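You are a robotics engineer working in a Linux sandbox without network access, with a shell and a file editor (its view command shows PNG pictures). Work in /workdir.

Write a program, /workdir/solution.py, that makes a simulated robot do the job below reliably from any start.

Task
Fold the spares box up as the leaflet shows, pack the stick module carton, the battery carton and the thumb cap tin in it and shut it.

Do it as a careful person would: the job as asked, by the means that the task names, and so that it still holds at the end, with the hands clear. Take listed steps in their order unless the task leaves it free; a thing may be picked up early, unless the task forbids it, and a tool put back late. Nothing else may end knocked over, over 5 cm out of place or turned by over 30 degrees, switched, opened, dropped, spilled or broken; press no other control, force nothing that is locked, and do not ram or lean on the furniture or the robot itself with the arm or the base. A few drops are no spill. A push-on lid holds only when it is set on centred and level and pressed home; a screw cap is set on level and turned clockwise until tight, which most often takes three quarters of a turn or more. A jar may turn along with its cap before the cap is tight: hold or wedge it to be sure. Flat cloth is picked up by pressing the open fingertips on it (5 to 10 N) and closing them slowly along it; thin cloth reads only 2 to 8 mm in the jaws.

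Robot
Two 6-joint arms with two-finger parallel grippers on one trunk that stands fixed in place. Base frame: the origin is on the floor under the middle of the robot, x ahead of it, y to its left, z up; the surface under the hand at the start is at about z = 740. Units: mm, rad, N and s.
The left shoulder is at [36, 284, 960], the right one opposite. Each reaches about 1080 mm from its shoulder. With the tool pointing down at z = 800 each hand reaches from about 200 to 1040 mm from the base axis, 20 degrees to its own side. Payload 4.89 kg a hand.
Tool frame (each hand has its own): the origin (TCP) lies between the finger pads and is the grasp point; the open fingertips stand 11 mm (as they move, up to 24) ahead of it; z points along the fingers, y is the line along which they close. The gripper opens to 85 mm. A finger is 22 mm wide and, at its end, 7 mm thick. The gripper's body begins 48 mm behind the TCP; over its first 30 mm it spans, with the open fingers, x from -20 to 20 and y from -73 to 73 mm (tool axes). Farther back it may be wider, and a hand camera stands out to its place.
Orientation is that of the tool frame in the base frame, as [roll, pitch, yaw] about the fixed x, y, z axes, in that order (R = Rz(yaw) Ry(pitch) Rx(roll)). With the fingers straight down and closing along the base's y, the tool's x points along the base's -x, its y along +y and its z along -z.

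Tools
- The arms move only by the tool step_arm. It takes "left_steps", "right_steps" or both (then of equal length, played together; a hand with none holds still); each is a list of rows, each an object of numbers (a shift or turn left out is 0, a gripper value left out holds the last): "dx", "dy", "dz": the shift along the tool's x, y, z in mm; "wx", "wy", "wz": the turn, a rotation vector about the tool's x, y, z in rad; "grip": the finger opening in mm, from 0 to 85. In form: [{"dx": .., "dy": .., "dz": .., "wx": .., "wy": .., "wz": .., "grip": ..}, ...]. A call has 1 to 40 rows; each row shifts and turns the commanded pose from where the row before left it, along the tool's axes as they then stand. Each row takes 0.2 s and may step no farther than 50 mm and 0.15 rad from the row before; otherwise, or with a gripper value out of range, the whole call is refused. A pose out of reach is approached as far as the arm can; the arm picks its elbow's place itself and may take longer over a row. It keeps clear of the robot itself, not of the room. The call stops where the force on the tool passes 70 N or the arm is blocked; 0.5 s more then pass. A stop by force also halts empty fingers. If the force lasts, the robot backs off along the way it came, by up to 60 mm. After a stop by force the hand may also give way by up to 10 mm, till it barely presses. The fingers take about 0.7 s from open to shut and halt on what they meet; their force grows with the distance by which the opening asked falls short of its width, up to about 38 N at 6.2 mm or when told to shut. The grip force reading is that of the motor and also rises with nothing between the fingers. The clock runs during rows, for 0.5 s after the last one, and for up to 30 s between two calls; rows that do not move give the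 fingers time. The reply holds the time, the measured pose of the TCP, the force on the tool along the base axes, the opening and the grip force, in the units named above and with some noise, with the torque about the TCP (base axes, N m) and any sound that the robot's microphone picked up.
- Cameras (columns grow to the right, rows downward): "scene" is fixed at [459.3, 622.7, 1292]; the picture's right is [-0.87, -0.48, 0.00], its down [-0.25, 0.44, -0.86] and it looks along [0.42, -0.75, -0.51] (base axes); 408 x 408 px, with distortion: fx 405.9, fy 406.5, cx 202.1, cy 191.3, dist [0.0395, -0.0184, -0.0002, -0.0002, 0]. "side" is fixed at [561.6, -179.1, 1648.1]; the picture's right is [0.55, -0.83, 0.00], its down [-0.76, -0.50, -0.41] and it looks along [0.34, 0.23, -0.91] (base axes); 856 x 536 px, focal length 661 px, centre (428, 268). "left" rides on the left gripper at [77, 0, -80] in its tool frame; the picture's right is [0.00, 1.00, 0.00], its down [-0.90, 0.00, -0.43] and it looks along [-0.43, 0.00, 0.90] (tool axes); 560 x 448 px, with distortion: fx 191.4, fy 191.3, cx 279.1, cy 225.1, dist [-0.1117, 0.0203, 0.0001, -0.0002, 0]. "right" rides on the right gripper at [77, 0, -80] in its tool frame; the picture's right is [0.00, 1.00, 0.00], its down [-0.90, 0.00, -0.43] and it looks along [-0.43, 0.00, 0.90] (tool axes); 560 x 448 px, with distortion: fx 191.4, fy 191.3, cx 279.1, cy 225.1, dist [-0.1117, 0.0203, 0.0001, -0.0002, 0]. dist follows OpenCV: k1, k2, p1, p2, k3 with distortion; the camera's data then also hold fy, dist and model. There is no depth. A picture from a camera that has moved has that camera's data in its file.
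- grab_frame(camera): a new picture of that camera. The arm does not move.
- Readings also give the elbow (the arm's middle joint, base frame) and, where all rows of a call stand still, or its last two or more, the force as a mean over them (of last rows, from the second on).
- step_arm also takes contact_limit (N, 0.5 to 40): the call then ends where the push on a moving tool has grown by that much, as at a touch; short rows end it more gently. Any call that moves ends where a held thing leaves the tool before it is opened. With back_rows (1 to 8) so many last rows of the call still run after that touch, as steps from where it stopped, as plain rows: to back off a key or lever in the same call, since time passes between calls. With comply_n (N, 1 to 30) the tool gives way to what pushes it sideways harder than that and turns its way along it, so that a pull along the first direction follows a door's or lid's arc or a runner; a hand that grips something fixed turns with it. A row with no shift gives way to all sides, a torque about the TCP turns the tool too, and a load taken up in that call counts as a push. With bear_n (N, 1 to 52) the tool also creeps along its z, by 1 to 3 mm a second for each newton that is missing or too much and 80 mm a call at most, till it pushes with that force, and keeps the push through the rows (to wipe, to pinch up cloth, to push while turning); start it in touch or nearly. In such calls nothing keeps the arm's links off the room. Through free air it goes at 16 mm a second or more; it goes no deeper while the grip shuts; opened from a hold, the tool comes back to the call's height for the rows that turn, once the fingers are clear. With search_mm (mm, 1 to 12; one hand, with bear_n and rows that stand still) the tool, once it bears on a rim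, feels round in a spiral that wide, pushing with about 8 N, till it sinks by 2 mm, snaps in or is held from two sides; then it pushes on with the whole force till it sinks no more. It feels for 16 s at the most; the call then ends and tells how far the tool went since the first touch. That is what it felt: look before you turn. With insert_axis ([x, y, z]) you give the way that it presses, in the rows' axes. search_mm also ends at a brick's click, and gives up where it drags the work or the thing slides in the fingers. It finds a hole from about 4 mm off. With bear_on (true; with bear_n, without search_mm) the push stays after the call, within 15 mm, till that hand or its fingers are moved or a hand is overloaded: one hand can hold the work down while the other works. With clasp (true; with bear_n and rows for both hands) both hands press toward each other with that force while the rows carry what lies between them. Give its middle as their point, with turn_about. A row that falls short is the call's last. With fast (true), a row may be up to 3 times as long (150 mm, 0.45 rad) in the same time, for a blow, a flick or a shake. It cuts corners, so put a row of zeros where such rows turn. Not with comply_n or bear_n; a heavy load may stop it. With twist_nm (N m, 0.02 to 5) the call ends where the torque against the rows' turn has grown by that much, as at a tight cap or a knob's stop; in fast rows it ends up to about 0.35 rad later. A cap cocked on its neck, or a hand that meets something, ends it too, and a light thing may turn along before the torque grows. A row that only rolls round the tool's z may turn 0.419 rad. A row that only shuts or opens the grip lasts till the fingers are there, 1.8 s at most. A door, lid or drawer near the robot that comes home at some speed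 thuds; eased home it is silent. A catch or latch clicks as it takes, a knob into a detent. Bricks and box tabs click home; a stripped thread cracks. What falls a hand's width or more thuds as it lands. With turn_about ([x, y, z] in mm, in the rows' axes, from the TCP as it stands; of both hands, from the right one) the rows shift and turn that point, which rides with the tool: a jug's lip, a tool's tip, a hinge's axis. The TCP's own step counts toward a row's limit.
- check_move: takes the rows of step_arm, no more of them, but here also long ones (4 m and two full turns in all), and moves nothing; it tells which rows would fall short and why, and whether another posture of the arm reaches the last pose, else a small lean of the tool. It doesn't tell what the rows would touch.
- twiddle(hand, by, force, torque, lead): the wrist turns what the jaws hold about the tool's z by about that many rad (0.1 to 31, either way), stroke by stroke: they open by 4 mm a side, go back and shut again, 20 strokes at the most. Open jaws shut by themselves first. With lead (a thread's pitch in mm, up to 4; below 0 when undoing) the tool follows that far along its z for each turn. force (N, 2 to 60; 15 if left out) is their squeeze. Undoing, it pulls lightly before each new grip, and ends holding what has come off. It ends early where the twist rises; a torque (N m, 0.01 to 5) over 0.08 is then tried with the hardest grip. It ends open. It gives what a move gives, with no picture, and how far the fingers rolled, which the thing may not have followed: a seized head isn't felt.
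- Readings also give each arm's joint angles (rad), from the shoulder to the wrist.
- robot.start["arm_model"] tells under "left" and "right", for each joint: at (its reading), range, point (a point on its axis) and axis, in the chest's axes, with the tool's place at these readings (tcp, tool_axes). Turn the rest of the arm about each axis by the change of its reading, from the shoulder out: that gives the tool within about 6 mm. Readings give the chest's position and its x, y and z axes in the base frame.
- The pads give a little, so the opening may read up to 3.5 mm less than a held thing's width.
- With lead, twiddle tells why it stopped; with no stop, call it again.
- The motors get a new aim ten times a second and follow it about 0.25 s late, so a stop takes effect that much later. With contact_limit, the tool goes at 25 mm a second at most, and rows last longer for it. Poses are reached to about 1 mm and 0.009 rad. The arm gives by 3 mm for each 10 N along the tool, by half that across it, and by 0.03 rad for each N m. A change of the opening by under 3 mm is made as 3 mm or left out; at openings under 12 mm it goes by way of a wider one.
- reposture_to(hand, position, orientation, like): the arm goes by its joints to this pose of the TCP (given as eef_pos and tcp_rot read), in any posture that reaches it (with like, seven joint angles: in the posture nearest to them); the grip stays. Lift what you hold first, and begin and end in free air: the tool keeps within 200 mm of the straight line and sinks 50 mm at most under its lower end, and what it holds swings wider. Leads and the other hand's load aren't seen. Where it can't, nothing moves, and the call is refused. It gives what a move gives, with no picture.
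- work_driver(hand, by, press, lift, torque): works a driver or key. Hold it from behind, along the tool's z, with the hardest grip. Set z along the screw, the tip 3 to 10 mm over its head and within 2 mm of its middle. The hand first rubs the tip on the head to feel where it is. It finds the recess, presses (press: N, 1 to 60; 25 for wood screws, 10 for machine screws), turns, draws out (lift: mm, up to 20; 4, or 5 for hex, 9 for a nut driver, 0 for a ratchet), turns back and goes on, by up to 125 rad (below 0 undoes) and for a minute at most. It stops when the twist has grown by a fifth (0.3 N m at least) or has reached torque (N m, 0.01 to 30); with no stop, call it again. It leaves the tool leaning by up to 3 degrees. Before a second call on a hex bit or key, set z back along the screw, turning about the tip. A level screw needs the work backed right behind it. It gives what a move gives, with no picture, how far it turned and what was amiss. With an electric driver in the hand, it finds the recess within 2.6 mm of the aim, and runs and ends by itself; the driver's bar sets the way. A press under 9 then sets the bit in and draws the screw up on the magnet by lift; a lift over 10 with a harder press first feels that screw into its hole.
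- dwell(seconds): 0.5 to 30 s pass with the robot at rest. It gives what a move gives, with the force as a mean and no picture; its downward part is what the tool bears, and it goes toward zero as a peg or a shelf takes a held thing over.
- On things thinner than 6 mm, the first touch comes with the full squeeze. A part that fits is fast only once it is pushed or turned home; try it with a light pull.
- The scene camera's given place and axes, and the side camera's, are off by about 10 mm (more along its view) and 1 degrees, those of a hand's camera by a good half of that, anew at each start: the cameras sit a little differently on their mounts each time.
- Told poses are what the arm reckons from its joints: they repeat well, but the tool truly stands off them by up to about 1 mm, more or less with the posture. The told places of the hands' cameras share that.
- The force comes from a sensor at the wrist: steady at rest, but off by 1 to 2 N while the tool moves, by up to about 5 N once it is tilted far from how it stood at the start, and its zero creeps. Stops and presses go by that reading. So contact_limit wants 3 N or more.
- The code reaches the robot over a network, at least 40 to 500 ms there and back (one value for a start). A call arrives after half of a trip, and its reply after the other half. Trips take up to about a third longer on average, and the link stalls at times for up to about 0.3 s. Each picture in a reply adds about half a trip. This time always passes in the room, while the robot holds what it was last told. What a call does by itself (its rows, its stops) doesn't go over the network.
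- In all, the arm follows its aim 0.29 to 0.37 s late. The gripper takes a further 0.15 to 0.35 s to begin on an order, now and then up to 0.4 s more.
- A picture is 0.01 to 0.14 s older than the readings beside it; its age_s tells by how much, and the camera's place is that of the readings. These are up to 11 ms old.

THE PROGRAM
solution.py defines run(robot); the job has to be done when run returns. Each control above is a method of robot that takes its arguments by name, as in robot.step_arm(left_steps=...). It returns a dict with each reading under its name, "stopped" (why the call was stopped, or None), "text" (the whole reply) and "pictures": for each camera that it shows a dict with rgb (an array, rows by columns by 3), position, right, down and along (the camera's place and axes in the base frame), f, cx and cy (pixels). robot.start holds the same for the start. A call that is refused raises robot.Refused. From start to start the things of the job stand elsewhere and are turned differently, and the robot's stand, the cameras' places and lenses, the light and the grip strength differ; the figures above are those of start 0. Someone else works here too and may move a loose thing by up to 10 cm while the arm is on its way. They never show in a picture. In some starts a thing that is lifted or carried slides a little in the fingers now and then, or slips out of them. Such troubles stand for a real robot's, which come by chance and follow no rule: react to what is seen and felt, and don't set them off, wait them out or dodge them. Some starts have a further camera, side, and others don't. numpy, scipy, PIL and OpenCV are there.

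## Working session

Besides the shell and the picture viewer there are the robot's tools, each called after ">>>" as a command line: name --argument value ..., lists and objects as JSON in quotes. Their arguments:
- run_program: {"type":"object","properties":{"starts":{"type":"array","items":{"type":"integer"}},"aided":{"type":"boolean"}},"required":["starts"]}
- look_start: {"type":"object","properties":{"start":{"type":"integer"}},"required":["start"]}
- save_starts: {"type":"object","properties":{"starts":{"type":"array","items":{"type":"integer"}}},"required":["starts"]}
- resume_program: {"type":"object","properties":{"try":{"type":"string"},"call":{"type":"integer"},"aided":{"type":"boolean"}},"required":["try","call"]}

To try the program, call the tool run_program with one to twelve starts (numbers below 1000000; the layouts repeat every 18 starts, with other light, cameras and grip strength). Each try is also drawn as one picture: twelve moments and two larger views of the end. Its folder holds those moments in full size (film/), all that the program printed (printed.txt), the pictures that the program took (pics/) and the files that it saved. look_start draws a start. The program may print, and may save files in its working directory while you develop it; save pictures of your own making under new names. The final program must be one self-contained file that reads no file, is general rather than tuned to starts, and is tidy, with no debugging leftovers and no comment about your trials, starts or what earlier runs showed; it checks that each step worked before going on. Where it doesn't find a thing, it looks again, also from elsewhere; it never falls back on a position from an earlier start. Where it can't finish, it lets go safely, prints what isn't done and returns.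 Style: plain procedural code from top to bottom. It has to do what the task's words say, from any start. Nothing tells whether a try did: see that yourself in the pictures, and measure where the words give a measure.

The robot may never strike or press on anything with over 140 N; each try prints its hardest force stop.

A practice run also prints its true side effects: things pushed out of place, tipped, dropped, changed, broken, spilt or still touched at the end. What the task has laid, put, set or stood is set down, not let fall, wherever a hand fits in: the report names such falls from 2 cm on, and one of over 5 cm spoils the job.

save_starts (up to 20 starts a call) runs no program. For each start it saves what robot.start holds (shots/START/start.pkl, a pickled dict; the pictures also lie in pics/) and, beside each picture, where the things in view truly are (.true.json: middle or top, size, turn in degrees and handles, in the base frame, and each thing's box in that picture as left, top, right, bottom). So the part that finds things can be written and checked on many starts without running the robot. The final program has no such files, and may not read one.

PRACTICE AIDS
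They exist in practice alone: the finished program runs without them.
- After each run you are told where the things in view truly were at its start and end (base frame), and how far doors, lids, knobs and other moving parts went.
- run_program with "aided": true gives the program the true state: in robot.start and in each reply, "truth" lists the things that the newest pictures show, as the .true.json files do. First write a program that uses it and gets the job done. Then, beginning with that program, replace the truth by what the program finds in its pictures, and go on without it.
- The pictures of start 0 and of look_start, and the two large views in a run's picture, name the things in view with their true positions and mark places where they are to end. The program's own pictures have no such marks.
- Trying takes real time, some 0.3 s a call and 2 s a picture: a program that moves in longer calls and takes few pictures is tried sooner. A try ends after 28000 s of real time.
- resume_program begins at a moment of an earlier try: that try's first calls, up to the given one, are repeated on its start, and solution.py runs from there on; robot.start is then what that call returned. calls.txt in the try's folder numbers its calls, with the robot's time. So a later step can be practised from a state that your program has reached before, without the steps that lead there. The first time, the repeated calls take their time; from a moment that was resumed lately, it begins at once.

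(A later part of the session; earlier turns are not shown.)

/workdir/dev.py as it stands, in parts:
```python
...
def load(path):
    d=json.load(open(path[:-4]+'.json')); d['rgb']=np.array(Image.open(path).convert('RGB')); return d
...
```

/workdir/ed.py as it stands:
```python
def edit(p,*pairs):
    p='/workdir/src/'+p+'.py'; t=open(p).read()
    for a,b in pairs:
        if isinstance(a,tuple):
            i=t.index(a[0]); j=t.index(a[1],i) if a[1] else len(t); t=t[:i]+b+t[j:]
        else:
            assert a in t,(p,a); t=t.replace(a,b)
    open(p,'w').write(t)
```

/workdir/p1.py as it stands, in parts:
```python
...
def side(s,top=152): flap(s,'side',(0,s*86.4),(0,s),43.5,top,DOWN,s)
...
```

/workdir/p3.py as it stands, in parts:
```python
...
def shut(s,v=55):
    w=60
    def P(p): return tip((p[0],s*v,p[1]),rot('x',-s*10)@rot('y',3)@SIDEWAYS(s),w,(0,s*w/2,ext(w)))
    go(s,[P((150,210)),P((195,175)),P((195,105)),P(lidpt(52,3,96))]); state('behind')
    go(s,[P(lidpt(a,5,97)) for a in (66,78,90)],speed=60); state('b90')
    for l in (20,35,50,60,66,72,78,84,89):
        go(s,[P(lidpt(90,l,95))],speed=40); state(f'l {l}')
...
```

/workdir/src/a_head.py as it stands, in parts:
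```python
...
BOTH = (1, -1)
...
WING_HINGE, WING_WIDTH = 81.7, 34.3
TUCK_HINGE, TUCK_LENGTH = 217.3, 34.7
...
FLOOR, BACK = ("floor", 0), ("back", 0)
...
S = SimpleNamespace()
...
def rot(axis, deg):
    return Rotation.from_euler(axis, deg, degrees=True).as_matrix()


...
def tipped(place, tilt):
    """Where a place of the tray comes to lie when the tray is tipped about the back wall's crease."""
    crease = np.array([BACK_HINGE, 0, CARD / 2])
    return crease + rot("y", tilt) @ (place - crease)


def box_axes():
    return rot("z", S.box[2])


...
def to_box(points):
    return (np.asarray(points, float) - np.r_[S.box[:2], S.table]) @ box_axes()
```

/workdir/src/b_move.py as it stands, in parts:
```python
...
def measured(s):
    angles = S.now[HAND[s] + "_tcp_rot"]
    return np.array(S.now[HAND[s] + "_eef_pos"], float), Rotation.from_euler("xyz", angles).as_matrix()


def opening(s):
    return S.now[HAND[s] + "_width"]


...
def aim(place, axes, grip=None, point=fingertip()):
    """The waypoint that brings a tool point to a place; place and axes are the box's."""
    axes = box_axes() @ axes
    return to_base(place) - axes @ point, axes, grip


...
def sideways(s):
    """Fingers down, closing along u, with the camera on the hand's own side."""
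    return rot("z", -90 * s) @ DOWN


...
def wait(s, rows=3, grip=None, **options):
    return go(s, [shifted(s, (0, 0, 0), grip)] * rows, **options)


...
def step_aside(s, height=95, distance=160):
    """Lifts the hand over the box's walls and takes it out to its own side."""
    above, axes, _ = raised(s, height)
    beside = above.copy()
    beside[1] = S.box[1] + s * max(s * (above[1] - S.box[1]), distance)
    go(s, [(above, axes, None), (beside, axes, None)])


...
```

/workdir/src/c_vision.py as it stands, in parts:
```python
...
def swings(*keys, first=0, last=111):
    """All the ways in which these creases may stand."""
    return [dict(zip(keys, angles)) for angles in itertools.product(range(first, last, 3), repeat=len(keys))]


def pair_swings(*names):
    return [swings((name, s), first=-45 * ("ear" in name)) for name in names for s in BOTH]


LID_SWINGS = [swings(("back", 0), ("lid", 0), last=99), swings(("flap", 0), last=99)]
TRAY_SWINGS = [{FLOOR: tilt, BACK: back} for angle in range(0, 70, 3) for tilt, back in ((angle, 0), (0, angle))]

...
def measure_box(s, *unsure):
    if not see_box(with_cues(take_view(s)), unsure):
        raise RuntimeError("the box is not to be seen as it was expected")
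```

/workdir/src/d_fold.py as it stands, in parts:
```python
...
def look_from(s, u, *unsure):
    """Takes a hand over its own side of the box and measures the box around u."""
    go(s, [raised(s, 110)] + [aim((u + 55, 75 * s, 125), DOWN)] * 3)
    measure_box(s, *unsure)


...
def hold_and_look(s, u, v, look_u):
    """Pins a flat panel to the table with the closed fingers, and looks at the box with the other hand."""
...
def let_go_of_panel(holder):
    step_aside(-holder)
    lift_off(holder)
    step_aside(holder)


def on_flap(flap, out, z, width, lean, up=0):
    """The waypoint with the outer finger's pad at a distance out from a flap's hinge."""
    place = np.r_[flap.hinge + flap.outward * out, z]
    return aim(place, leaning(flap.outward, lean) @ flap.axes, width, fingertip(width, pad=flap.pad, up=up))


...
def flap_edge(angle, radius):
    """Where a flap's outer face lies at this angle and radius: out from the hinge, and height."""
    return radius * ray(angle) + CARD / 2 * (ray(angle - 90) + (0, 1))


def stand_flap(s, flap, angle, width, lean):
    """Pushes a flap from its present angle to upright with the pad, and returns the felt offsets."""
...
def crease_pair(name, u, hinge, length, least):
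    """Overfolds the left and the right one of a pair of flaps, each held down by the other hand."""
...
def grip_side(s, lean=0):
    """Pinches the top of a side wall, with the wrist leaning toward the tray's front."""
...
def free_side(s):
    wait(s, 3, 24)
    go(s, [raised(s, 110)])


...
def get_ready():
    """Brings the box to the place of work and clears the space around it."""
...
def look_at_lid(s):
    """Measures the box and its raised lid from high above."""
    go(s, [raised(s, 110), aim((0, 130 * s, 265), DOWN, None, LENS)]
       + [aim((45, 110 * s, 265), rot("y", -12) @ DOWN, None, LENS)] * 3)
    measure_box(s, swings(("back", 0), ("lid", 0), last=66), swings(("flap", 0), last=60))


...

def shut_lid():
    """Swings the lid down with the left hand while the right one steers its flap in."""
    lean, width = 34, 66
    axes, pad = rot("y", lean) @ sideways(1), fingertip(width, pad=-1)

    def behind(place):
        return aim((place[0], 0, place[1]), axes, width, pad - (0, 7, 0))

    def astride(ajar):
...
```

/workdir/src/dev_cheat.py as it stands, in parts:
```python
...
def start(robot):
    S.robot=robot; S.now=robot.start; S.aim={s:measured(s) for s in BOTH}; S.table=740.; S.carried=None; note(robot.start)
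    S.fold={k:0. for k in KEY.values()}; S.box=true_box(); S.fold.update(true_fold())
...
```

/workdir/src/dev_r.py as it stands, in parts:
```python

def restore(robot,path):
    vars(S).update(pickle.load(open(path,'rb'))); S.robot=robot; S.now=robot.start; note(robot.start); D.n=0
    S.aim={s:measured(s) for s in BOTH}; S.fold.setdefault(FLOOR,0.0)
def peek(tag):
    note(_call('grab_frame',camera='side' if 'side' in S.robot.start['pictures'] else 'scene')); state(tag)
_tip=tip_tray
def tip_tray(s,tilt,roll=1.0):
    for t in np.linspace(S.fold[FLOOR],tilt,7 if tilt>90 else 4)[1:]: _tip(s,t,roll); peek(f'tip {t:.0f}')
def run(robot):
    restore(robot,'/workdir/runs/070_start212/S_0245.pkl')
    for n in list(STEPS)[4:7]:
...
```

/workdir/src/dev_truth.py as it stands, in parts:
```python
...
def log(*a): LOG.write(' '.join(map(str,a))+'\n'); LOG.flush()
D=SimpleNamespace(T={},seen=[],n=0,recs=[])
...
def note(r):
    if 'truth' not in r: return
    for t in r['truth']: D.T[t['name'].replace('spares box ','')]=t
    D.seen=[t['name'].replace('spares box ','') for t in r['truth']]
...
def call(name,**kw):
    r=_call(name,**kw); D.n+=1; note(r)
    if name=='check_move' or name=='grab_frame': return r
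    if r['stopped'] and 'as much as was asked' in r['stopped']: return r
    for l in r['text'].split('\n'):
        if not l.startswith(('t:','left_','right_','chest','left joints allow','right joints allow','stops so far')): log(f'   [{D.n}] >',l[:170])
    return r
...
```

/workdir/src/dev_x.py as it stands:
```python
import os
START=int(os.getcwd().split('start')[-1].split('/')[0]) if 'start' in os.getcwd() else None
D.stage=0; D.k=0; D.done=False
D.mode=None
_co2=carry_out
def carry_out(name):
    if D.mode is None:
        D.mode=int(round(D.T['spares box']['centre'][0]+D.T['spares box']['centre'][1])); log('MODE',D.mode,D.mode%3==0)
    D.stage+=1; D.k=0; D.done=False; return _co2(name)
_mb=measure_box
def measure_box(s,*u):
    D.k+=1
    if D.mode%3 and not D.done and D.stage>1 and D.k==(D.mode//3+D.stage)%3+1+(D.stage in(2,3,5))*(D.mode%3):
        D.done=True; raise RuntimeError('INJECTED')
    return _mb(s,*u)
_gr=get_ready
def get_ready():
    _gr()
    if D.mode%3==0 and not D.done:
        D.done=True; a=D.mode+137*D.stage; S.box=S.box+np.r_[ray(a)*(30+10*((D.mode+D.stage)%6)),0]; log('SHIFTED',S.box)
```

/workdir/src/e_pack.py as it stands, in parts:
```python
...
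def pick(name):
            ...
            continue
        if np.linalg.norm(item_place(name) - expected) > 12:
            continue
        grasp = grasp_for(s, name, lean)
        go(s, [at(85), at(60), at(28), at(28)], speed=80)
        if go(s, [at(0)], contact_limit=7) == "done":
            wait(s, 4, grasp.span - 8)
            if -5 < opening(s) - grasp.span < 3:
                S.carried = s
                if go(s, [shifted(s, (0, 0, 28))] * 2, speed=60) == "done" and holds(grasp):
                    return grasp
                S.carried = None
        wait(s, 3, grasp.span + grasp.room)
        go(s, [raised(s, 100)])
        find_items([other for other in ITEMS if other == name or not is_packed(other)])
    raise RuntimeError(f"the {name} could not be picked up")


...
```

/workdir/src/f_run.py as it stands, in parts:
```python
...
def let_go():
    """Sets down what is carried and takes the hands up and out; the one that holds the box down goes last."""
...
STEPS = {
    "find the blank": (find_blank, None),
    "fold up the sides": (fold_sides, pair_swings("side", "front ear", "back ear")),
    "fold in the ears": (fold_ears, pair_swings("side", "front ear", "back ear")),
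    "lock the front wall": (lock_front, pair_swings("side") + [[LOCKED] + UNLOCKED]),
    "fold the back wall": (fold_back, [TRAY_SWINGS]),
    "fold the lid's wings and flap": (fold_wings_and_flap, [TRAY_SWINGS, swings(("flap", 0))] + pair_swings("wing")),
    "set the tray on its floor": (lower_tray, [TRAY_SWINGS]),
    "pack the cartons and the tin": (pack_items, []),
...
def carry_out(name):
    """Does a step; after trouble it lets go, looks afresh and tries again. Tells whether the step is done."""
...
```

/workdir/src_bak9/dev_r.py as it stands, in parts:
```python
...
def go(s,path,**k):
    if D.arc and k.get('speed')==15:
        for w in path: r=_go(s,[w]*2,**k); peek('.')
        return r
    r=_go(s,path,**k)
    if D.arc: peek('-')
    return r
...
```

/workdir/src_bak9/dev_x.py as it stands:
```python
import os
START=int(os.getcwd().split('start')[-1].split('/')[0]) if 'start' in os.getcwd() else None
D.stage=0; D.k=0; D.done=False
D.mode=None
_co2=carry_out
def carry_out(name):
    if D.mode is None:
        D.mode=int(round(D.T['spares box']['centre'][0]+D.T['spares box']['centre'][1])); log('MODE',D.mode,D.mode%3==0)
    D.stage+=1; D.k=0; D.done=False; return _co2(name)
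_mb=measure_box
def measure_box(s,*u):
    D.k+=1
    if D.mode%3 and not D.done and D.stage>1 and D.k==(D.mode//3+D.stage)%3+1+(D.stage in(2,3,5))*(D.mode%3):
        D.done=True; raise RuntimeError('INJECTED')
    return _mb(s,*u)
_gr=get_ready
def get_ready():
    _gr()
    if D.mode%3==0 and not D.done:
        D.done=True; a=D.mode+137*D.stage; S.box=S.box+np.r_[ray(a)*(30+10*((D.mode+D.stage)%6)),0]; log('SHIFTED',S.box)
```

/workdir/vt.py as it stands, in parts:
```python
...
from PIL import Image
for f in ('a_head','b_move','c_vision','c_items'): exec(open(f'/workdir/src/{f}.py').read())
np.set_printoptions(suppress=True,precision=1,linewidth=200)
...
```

>>> resume_program --try "070_start212" --call 245 --aided true

```text
start 212: the program crashed; ended at 1003 s after 226 calls; force stops 0; side effects: none; picture: runs/074_start212/film.png
truly, at the start (base frame, mm): spares box middle [744.0, 28.0, 741.0], turned -109.0 degrees; stick module carton middle [880.0, 191.0, 750.0], turned -109.0 degrees; spares box inside top [745.0, 28.0, 743.0], turned -109.0 degrees; battery carton middle [1019.0, 151.0, 749.0], turned -121.0 degrees; thumb cap tin middle [1021.0, -101.0, 750.0], turned -91.0 degrees; spares box left front ear middle [698.0, 158.0, 741.0], turned to -0.0 degrees (shut 90.0, open 0.0); spares box inner wall middle [618.0, 72.0, 741.0], turned to -0.0 degrees (shut 90.0, open 0.0); spares box wall top middle [641.0, 64.0, 741.0], turned to -0.0 degrees (shut 90.0, open 0.0); spares box front wall middle [665.0, 56.0, 741.0], turned to -0.0 degrees (shut 90.0, open 0.0); spares box left side middle [779.0, 131.0, 741.0], turned to 0.0 degrees (shut 90.0, open 0.0); spares box right front ear middle [628.0, -46.0, 741.0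], turned to -0.0 degrees (shut 90.0, open 0.0); blue lead middle [808.0, 414.0, 742.0]; spares box right side middle [708.0, -74.0, 741.0], turned to 0.0 degrees (shut 90.0, open 0.0); spares box right back ear middle [786.0, -101.0, 741.0], turned to 0.0 degrees (shut 90.0, open 0.0); spares box left back ear middle [857.0, 103.0, 741.0], turned to 0.0 degrees (shut 90.0, open 0.0)
truly, at the end (base frame, mm): spares box middle [652.0, 21.0, 785.0], turned -89.0 degrees; stick module carton middle [880.0, 191.0, 750.0], turned -109.0 degrees; spares box inside top [655.0, 21.0, 785.0], turned -89.0 degrees; battery carton middle [780.0, 224.0, 749.0], turned -120.0 degrees; thumb cap tin middle [834.0, -172.0, 750.0], turned -91.0 degrees; spares box right lid wing middle [799.0, -58.0, 757.0], turned to 91.7 degrees (shut 90.0, open 0.0); spares box right side middle [669.0, -65.0, 801.0], turned to 90.8 degrees (shut 90.0, open 0.0); spares box right back ear middle [710.0, -40.0, 758.0], turned to 87.1 degrees (shut 90.0, open 0.0); spares box left lid wing middle [796.0, 105.0, 757.0], turned to 92.3 degrees (shut 90.0, open 0.0); spares box lid middle [795.0, 24.0, 742.0], turned to -0.0 degrees (shut 90.0, open 0.0); spares box lid flap middle [863.0, 25.0, 755.0], turned to 49.2 degrees (shut 90.0, open 0.0); spares box left side middle [666.0, 108.0, 801.0], turned to 89.4 degrees (shut 90.0, open 0.0); spares box left back ear middle [708.0, 85.0, 758.0], turned to 86.8 degrees (shut 90.0, open 0.0); spares box back wall middle [717.0, 22.0, 741.0], turned to 45.5 degrees (shut 90.0, open 0.0); spares box wall top middle [642.0, 21.0, 857.0], turned to 92.4 degrees (shut 90.0, open 0.0); spares box inner wall middle [629.0, 21.0, 840.0], turned to 86.6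 degrees (shut 90.0, open 0.0)
truly, parts that move: spares box left front ear turns from 90 (shut) to 0 (open) degrees: -0 at the start, -0 to 89.5 on the way, 89.5 at the end; spares box inner wall turns from 90 (shut) to 0 (open) degrees: -0 at the start, -0 to 86.6 on the way, 86.6 at the end; spares box wall top turns from 90 (shut) to 0 (open) degrees: -0 at the start, -0 to 93.2 on the way, 92.4 at the end; spares box front wall turns from 90 (shut) to 0 (open) degrees: -0 at the start, -0 to 89.3 on the way, 89.3 at the end; spares box left side turns from 90 (shut) to 0 (open) degrees: 0 at the start, 0 to 89.8 on the way, 89.4 at the end; spares box right front ear turns from 90 (shut) to 0 (open) degrees: -0 at the start, -0 to -0 on the way, -0 at the end; spares box right side turns from 90 (shut) to 0 (open) degrees: 0 at the start, 0 to 91.7 on the way, 90.8 at the end; spares box right back ear turns from 90 (shut) to 0 (open) degrees: 0 at the start, 0 to 89.8 on the way, 87.1 at the end
Traceback (most recent call last):
  File "solution.py", line 1694, in run
    STEPS[n][0](); peek(n); pickle.dump({k:v for k,v in vars(S).items() if k not in('robot','now')},open(f'S_{D.n:04d}.pkl','wb'))
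    ~~~~~~~~~~~^^
  File "solution.py", line 1123, in fold_wings_and_flap
    fold_lid_flap()
    ~~~~~~~~~~~~~^^
  File "solution.py", line 1118, in fold_lid_flap
    raise RuntimeError("the lid's flap does not stand")
RuntimeError: the lid's flap does not stand
```

```bash
cd /workdir && ./L6 190 | tail -n +6 | grep -v tip_tray
```

```text
[24] see1 ok=True c=0.41 0.3s box=[634.9,21.7,0.5] 
[27] grip_side[1,60] [634.8,22.7,0.2]/0 |l [5,87,40] F[-1,0,0] w3.3 |r [163,-50,28] F[0,0,35]
[28] tip 16 [635.0,22.6,0.3]/15 bw=12 lid=2 |l [17,87,55] F[-1,-1,3] w2.9 |r [163,-50,28] F[-1,0,35]
[29] tip 31 [634.8,22.6,0.3]/30 bw=28 lid=2 |l [32,87,65] F[-1,-1,4] w3.3 |r [163,-50,28] F[0,0,35]
[30] tip 47 [635.2,22.9,0.1]/45 bw=43 lid=3 |l [50,87,71] F[-1,-1,3] w2.9 |r [163,-50,28] F[0,0,35]
[31] tip 62 [634.1,22.9,-0.0]/61 bw=59 lid=2 |l [68,87,72] F[1,-2,3] w2.9 |r [163,-50,28] F[0,1,35]
[32] tip 78 [634.7,22.5,0.4]/76 bw=75 lid=2 |l [86,87,67] F[2,-2,3] w2.9 |r [163,-50,28] F[0,1,35]
[33] tip 93 [634.1,22.8,-0.0]/92 bw=90 lid=1 |l [103,87,58] F[1,-4,2] w2.9 |r [163,-50,28] F[0,1,35]
[35] tip 79 [634.6,22.4,0.3]/78 bw=78 |l [88,87,65] F[2,-3,2] w2.9 |r [163,-50,28] F[0,1,35]
[36] tip 66 [634.9,22.7,0.3]/64 bw=64 |l [72,87,70] F[2,-1,1] w2.9 |r [163,-50,28] F[0,1,35]
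[37] tip 52 [634.1,22.9,-0.0]/51 bw=50 |l [56,88,70] F[3,-3,0] w2.9 |r [163,-50,28] F[-1,1,35]
[39] free_side[1] [634.8,22.9,-0.1]/46 bw=46 |l [55,88,110] F[0,0,0] w24.0 |r [163,-50,28] F[0,1,34]
[41] see1 ok=True c=0.35 0.5s box=[635.3,21.4,0.5] bw=-0 tilt=47.6/46
[44] fold the back wall [634.4,22.6,0.3]/46 bw=46 |l [191,159,148] F[0,0,0] w24.0 |r [158,-162,95] F[0,1,1]
[49] see1 ok=True c=0.35 0.4s box=[635.1,21.6,0.4]  tilt=47.6/46
[65] see1 ok=True c=0.36 0.5s box=[635.3,21.2,0.3] Lw=90 tilt=47.6/46
[73] see-1 ok=True c=0.41 0.4s box=[634.3,21.1,0.4]  tilt=47.1/46
[89] see-1 ok=True c=0.40 0.4s box=[634.2,21.0,0.5] Rw=91 tilt=47.2/46 ERR [-0.2,-1.5,0.1]
[97] see1 ok=True c=0.37 0.4s box=[635.0,21.4,0.3]  tilt=47.2/46
[112] see1 ok=True c=0.39 0.5s box=[634.1,19.6,0.9] tk=11 tilt=47.4/46 ERR [0.7,-1.7,-0.0] !tk 11/46
[164] see1 ok=True c=0.38 0.4s box=[634.9,19.5,1.2] tk=8 tilt=47.3/46 ERR [1.0,-1.5,0.2] !tk 8/49
[213] see1 ok=True c=0.38 0.4s box=[634.7,19.5,1.2] tk=6 tilt=47.3/46 ERR [0.8,-1.5,0.2] !tk 6/49
```

```bash
cd /workdir && cat > t.py <<'EOF'
exec(open('/workdir/ed.py').read())
edit('d_fold',
(('def tip_tray(','def shut_lid('),'''def tip_tray(s, tilt):
    """Tips the tray, which this hand pinches, about the back wall's crease."""
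    position, axes = to_box(S.aim[s][0]), box_axes().T @ S.aim[s][1]
    path = [aim(tipped(position, turn), rot("y", turn) @ axes, None, np.zeros(3))
            for turn in np.linspace(0, tilt - S.fold[FLOOR], 9)[1:]]
    go(s, path + path[-1:] * 2, speed=40, turn=0.4)
    S.fold[FLOOR] = tilt


def rock_box():
    """Rocks the box, whose back wall is folded, from its lid onto its floor or the other way."""
    floor, back = S.fold[FLOOR], S.fold[BACK]
    grip_side(1, 45)
    tip_tray(1, back)
    S.fold[BACK] = floor
    free_side(1)


def fold_back():
    """Folds the back wall square by tipping the tray onto it, and leaves the box lying on its lid."""
    if S.fold[FLOOR] > 38:
        return
    if S.fold[FLOOR] < 5:
        get_ready()
    if S.fold[BACK] > 32:
        rock_box()
    S.fold.update({FLOOR: S.fold[FLOOR] + S.fold[BACK], BACK: 0})
    hold_and_look(-1, 165, -55, 30)
    for _ in range(3):
        if S.fold[FLOOR] <= 38:
            grip_side(1, 60)
            tip_tray(1, 93)
            if opening(1) > 0.8:
                call("dwell", seconds=5)
                tip_tray(1, 52)
            free_side(1)
            look_from(1, 138, TRAY_SWINGS)
    let_go_of_panel(-1)
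    if S.fold[FLOOR] <= 38:
        raise RuntimeError("the back wall does not stay folded")


def fold_lid_flap():
    """Folds the lid's flap no farther than square: its spring is what holds the lid shut."""
    flap = SimpleNamespace(hinge=np.array([TUCK_HINGE, 30]), outward=np.array([1.0, 0]),
                           length=TUCK_LENGTH, axes=sideways(1), pad=1)
    hold_and_look(-1, 165, -55, 140)
    for _ in range(3):
        if S.fold[FLAP] < 38:
            offsets = stand_flap(1, flap, S.fold[FLAP], 60, 3)
            go(1, [on_flap(flap, *(offsets + flap_edge(91, TUCK_LENGTH)), 60, 3, 9)], speed=25)
            call("dwell", seconds=4)
            go(1, [on_flap(flap, 28, z, 60, 3, 9) for z in (36, 70)], speed=60)
            go(1, [aim((215, 65, 105), sideways(1), 0)] * 3)
            measure_box(1, swings(FLAP, last=66))
    let_go_of_panel(-1)
    if S.fold[FLAP] < 38:
        raise RuntimeError("the lid's flap does not stand")


def fold_wings_and_flap():
    fold_back()
    crease_pair("wing", 172, WING_HINGE, WING_WIDTH, 82)
    fold_lid_flap()


def set_on_floor():
    """Sets the box back on its floor, with the lid standing open."""
    if S.fold[FLOOR] > 5:
        look_from(1, 110)
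        rock_box()
    step_aside(1, 210)
    look_at_lid(-1)
    if S.fold[BACK] < 22:
        raise RuntimeError("the lid does not stand open")


'''))
edit('f_run',('lower_tray','set_on_floor'),('set the tray on its floor','set the box on its floor'))
import re
for f in ('a_head','c_vision','d_fold','f_run'):
    p=f'/workdir/src/{f}.py'; t=open(p).read()
    for a,b in (('back','BACK'),('lid','LID'),('flap','FLAP')):
        t=t.replace(f'S.fold["{a}", 0]',f'S.fold[{b}]').replace(f'("{a}", 0)',b)
    t=t.replace('FLOOR, BACK = ("floor", 0), BACK','FLOOR, BACK, LID, FLAP = ("floor", 0), ("back", 0), ("lid", 0), ("flap", 0)')
    open(p,'w').write(t)
edit('c_vision',('''TRAY_SWINGS = [{FLOOR: tilt, BACK: back} for angle in range(0, 70, 3) for tilt, back in ((angle, 0), (0, angle))]''',
'''TRAY_SWINGS = [{FLOOR: tilt, BACK: angle - tilt, LID: 0} for angle in range(0, 70, 3) for tilt in (0, angle)]'''))
open('/workdir/src/dev_r.py','w').write('''
def restore(robot,path):
    vars(S).update(pickle.load(open(path,'rb'))); S.robot=robot; S.now=robot.start; note(robot.start); D.n=0
    S.aim={s:measured(s) for s in BOTH}; S.fold.setdefault(FLOOR,0.0)
def run(robot):
    restore(robot,'/workdir/runs/070_start212/S_0245.pkl')
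    for n in list(STEPS)[4:]:
        if not carry_out(n): break
    let_go()
''')
EOF
python3 t.py && ./mkd dev_r && grep -n "BACK\b\|FLAP\b\|LID\b" src/a_head.py src/c_vision.py src/f_run.py
```

```text
src/a_head.py:36:FLOOR, BACK, LID, FLAP = ("floor", 0), ("back", 0), ("lid", 0), ("flap", 0)
src/a_head.py:41:SHUT = {BACK: 87, LID: 93, FLAP: 86}
src/c_vision.py:20:        BACK: (FLOOR, across(BACK_HINGE, 86), two_edges((66, 87), (lid, 87))),
src/c_vision.py:21:        LID: (BACK, across(lid, 81), two_edges((210, WING_HINGE), (TUCK_HINGE, WING_HINGE))),
src/c_vision.py:22:        FLAP: (LID, across(TUCK_HINGE, 76), [both_ways((252, 66), (TUCK_HINGE, 77.5))]),
src/c_vision.py:32:                ("wing", LID, [(110, WING_HINGE), (210, WING_HINGE)],
src/c_vision.py:79:    fold = {**fold, BACK: fold[BACK] + fold[FLOOR]}
src/c_vision.py:255:LID_SWINGS = [swings(BACK, LID, last=99), swings(FLAP, last=99)]
src/c_vision.py:256:TRAY_SWINGS = [{FLOOR: tilt, BACK: angle - tilt, LID: 0} for angle in range(0, 70, 3) for tilt in (0, angle)]
src/f_run.py:82:    "fold the lid's wings and flap": (fold_wings_and_flap, [TRAY_SWINGS, swings(FLAP)] + pair_swings("wing")),
```

>>> resume_program --try "070_start212" --call 245 --aided true

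```text
start 212: the program ran to its end; ended at 1058 s after 216 calls; force stops 0; side effects: none; picture: runs/075_start212/film.png
truly, at the start (base frame, mm): spares box middle [744.0, 28.0, 741.0], turned -109.0 degrees; stick module carton middle [880.0, 191.0, 750.0], turned -109.0 degrees; spares box inside top [745.0, 28.0, 743.0], turned -109.0 degrees; battery carton middle [1019.0, 151.0, 749.0], turned -121.0 degrees; thumb cap tin middle [1021.0, -101.0, 750.0], turned -91.0 degrees; spares box left front ear middle [698.0, 158.0, 741.0], turned to -0.0 degrees (shut 90.0, open 0.0); spares box inner wall middle [618.0, 72.0, 741.0], turned to -0.0 degrees (shut 90.0, open 0.0); spares box wall top middle [641.0, 64.0, 741.0], turned to -0.0 degrees (shut 90.0, open 0.0); spares box front wall middle [665.0, 56.0, 741.0], turned to -0.0 degrees (shut 90.0, open 0.0); spares box left side middle [779.0, 131.0, 741.0], turned to 0.0 degrees (shut 90.0, open 0.0); spares box right front ear middle [628.0, -46.0, 741.0], turned to -0.0 degrees (shut 90.0, open 0.0); blue lead middle [808.0, 414.0, 742.0]; spares box right side middle [708.0, -74.0, 741.0], turned to 0.0 degrees (shut 90.0, open 0.0); spares box right back ear middle [786.0, -101.0, 741.0], turned to 0.0 degrees (shut 90.0, open 0.0); spares box left back ear middle [857.0, 103.0, 741.0], turned to 0.0 degrees (shut 90.0, open 0.0)
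truly, at the end (base frame, mm): spares box middle [711.0, 14.0, 741.0], turned 0.0 degrees; stick module carton middle [663.0, 20.0, 753.0], turned -90.0 degrees; spares box inside top [711.0, 15.0, 743.0], turned 0.0 degrees; battery carton middle [712.0, 22.0, 752.0], turned -89.0 degrees; thumb cap tin middle [759.0, 21.0, 753.0], turned -1.0 degrees; spares box wall top middle [712.0, -45.0, 784.0], turned to 92.3 degrees (shut 90.0, open 0.0); spares box front wall middle [712.0, -48.0, 763.0], turned to 89.3 degrees (shut 90.0, open 0.0); spares box inner wall middle [712.0, -41.0, 763.0], turned to 86.8 degrees (shut 90.0, open 0.0); spares box lid flap middle [712.0, -37.0, 767.0], turned to 86.3 degrees (shut 90.0, open 0.0); spares box left front ear middle [652.0, -45.0, 763.0], turned to 89.5 degrees (shut 90.0, open 0.0); spares box back wall middle [711.0, 76.0, 763.0], turned to 87.0 degrees (shut 90.0, open 0.0); spares box left back ear middle [649.0, 72.0, 763.0], turned to 89.3 degrees (shut 90.0, open 0.0); spares box right back ear middle [773.0, 73.0, 763.0], turned to 89.4 degrees (shut 90.0, open 0.0); spares box lid middle [711.0, 21.0, 784.0], turned to 93.1 degrees (shut 90.0, open 0.0); spares box left lid wing middle [630.0, 18.0, 769.0], turned to 92.2 degrees (shut 90.0, open 0.0); spares box right lid wing middle [793.0, 19.0, 769.0], turned to 91.5 degrees (shut 90.0, open 0.0)
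truly, parts that move: spares box left front ear turns from 90 (shut) to 0 (open) degrees: -0 at the start, -0 to 89.6 on the way, 89.5 at the end; spares box inner wall turns from 90 (shut) to 0 (open) degrees: -0 at the start, -0 to 86.8 on the way, 86.8 at the end; spares box wall top turns from 90 (shut) to 0 (open) degrees: -0 at the start, -0 to 93.2 on the way, 92.3 at the end; spares box front wall turns from 90 (shut) to 0 (open) degrees: -0 at the start, -0 to 89.7 on the way, 89.3 at the end; spares box left side turns from 90 (shut) to 0 (open) degrees: 0 at the start, 0 to 90 on the way, 89.9 at the end; spares box right front ear turns from 90 (shut) to 0 (open) degrees: -0 at the start, -0 to -0 on the way, -0 at the end; spares box right side turns from 90 (shut) to 0 (open) degrees: 0 at the start, 0 to 91.7 on the way, 90.3 at the end; spares box right back ear turns from 90 (shut) to 0 (open) degrees: 0 at the start, 0 to 90 on the way, 89.4 at the end
```

```bash
cd /workdir && ./L6 190 | tail -n +6 | grep -v "items\|set_down"
```

```text
[24] see1 ok=True c=0.40 0.4s box=[634.8,21.3,0.6] 
[27] grip_side[1,60] [634.8,22.4,0.2]/0 |l [5,88,40] F[-2,2,1] w3.3 |r [162,-50,28] F[-2,-1,36]
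[28] tip_tray[1,93] [634.3,22.4,0.3]/92 bw=91 lid=1 |l [103,87,58] F[-1,-1,4] w3.3 |r [162,-50,28] F[-2,-1,36]
[30] tip_tray[1,52] [635.4,22.8,0.1]/51 bw=50 lid=1 |l [57,88,71] F[-2,1,-1] w2.9 |r [162,-50,28] F[-2,0,36]
[32] free_side[1] [635.1,22.9,-0.0]/46 bw=46 |l [57,86,110] F[0,0,0] w24.0 |r [162,-50,28] F[-2,-1,36]
[34] see1 ok=True c=0.34 0.5s box=[635.6,21.3,0.5] bw=0 lid=-0 tilt=46.9/46
[37] == fold the back wall True t=665
[42] see1 ok=True c=0.35 0.4s box=[635.5,21.4,0.4]  tilt=46.9/46
[59] see1 ok=True c=0.33 0.5s box=[635.2,21.2,0.3] Lw=91 tilt=47.1/46
[67] see-1 ok=True c=0.41 0.4s box=[634.2,20.9,0.5]  tilt=46.5/45 ERR [-0.5,-1.8,0.4]
[84] see-1 ok=True c=0.41 0.5s box=[634.2,21.4,0.4] Rw=92 tilt=46.4/45
[92] see1 ok=True c=0.33 0.4s box=[634.9,21.6,0.3]  tilt=46.3/45
[110] see1 ok=True c=0.37 0.5s box=[633.3,18.4,1.2] tk=45 tilt=45.0/45 ERR [-0.4,-3.1,0.6]
[113] == fold the lid's wings and flap True t=827
[115] see1 ok=True c=0.31 0.5s box=[634.1,20.4,0.9]  tilt=46.1/45
[118] grip_side[1,45] [633.7,20.2,0.7]/45 bw=45 Lw=94 Rw=93 |l [50,86,77] F[0,0,1] w2.9 |r [158,-164,94] F[-1,1,1]
[119] tip_tray[1] [633.6,19.9,1.0]/1 bw=43 Lw=94 Rw=93 tk=48 |l [-2,86,47] F[0,1,6] w2.9 |r [158,-164,94] F[0,1,1]
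[121] free_side[1] [633.6,20.2,1.0]/0 bw=43 Lw=94 Rw=93 tk=48 |l [-2,86,109] F[-1,1,0] w24.0 |r [158,-164,94] F[0,1,1]
[124] see-1 ok=True c=0.42 1.5s box=[633.8,18.7,1.4] bw=43 lid=0 tk=41 ERR [0.2,-1.5,0.4] !tk 41/48
[124] == set the box on its floor True t=855
[139] see1 ok=True c=0.45 0.4s box=[633.5,18.8,1.1] 
[156] see1 ok=True c=0.42 0.4s box=[634.5,17.3,1.5]  ERR [0.9,-2.9,0.6]
[173] see-1 ok=True c=0.47 0.4s box=[633.1,19.6,1.8] 
[180] == pack the cartons and the tin True t=965
[184] see-1 ok=True c=0.44 0.3s box=[633.2,18.5,1.5]  ERR [-0.8,-1.6,0.4]
[187] grip_side[-1] [633.4,18.6,1.6]/0 bw=43 Rw=93 |l [116,269,210] F[0,0,0] |r [-15,-86,53] F[0,0,1] w2.9
[190] free_side[-1] [710.4,12.2,90.2]/0 bw=43 Rw=93 tk=48 |l [280,-30,210] F[0,0,0] |r [-14,-84,110] F[0,0,0] w24.0
[192] see-1 ok=True c=0.43 0.4s box=[711.3,11.5,90.7] 
   [201] > stopped in row 6 (left hand): the held thing left the tool; the commanded pose is now the measured one
   [204] > stopped in row 3 (left hand): the held thing left the tool; the commanded pose is now the measured one
[210] shut_lid[] [711.4,13.6,90.4]/0 bw=87 lid=93 Lw=92 Rw=92 tk=86 |l [190,-1,193] F[0,0,0] |r [-111,0,89] F[1,0,1]
[212] see-1 ok=True c=0.47 2.7s box=[709.6,14.2,91.0] bw=95 lid=84 tk=41 ERR [-1.8,0.6,0.6] !bw 95/87 !lid 84/93 !tk 41/86
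[212] == shut the lid True t=1047
[216] let_go[] [711.3,13.6,90.5]/0 bw=87 lid=93 Lw=92 Rw=92 tk=86 |l [230,-4,243] F[0,0,0] |r [-230,1,210] F[2,0,1]
```

```bash
cd /workdir
cat > t.py <<'EOF'
exec(open('/workdir/ed.py').read())
edit('d_fold',
('''    go(s, path + path[-1:] * 2, speed=40, turn=0.4)
    S.fold[FLOOR] = tilt
''','''    S.carried = s
    outcome = go(s, path + path[-1:] * 2, speed=40, turn=0.4)
    S.carried = None
    if outcome == "lost" or opening(s) < 0.8:
        raise RuntimeError("the side wall has slipped from the fingers")
    S.fold[FLOOR] = tilt
'''),
(('''    for _ in range(3):
        if S.fold[FLOOR] <= 38:''','''    let_go_of_panel(-1)
    if S.fold[FLOOR] <= 38'''),'''    grip_side(1, 60)
    tip_tray(1, 93)
    call("dwell", seconds=5)
    tip_tray(1, 52)
    free_side(1)
    look_from(1, 138, TRAY_SWINGS)
'''))
edit('f_run',('[TRAY_SWINGS, swings(FLAP)] + pair_swings("wing")','[TRAY_SWINGS] + pair_swings("wing")'))
open('/workdir/src/dev_x.py','w').write('''
# fault injection: let go of the side wall part way, by a plan that depends on the start's first reading
_tip=tip_tray; _crease=crease_pair; _stand=stand_flap
def plan():
    if not hasattr(D,'plan'):
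        import os; k=int(os.getcwd().split('start')[-1].split('/')[0]) if 'start' in os.getcwd() else int(abs(S.robot.start['left_eef_pos'][0])*10)
        D.plan=[dict(up=[30,62]),dict(up=[80],down=[35]),dict(up=[68],down=[15],rock=1),dict(up=[92],flap=1)][k%4]; log('PRINT plan',k,D.plan)
    return D.plan
def drop(s):
    wait(s,4,20); raise RuntimeError('injected slip')
def tip_tray(s,tilt):
    p=plan(); key='up' if tilt>90 else 'down' if tilt<5 else ''
    if p.get(key): _tip(s,p[key].pop(0)); drop(s)
    _tip(s,tilt)
def crease_pair(name,*a):
    if name=='wing' and plan().pop('rock',0):
        keep=dict(S.fold); look_from(1,110); grip_side(1,45); _tip(1,0); free_side(1); S.fold=keep; raise RuntimeError('injected rock')
    _crease(name,*a)
def stand_flap(s,flap,*a):
    r=_stand(s,flap,*a)
    if flap.length==TUCK_LENGTH and plan().pop('flap',0): raise RuntimeError('injected trouble')
    return r
''')
EOF
python3 t.py && ./mkd dev_x && echo ok
```

```text
ok
```

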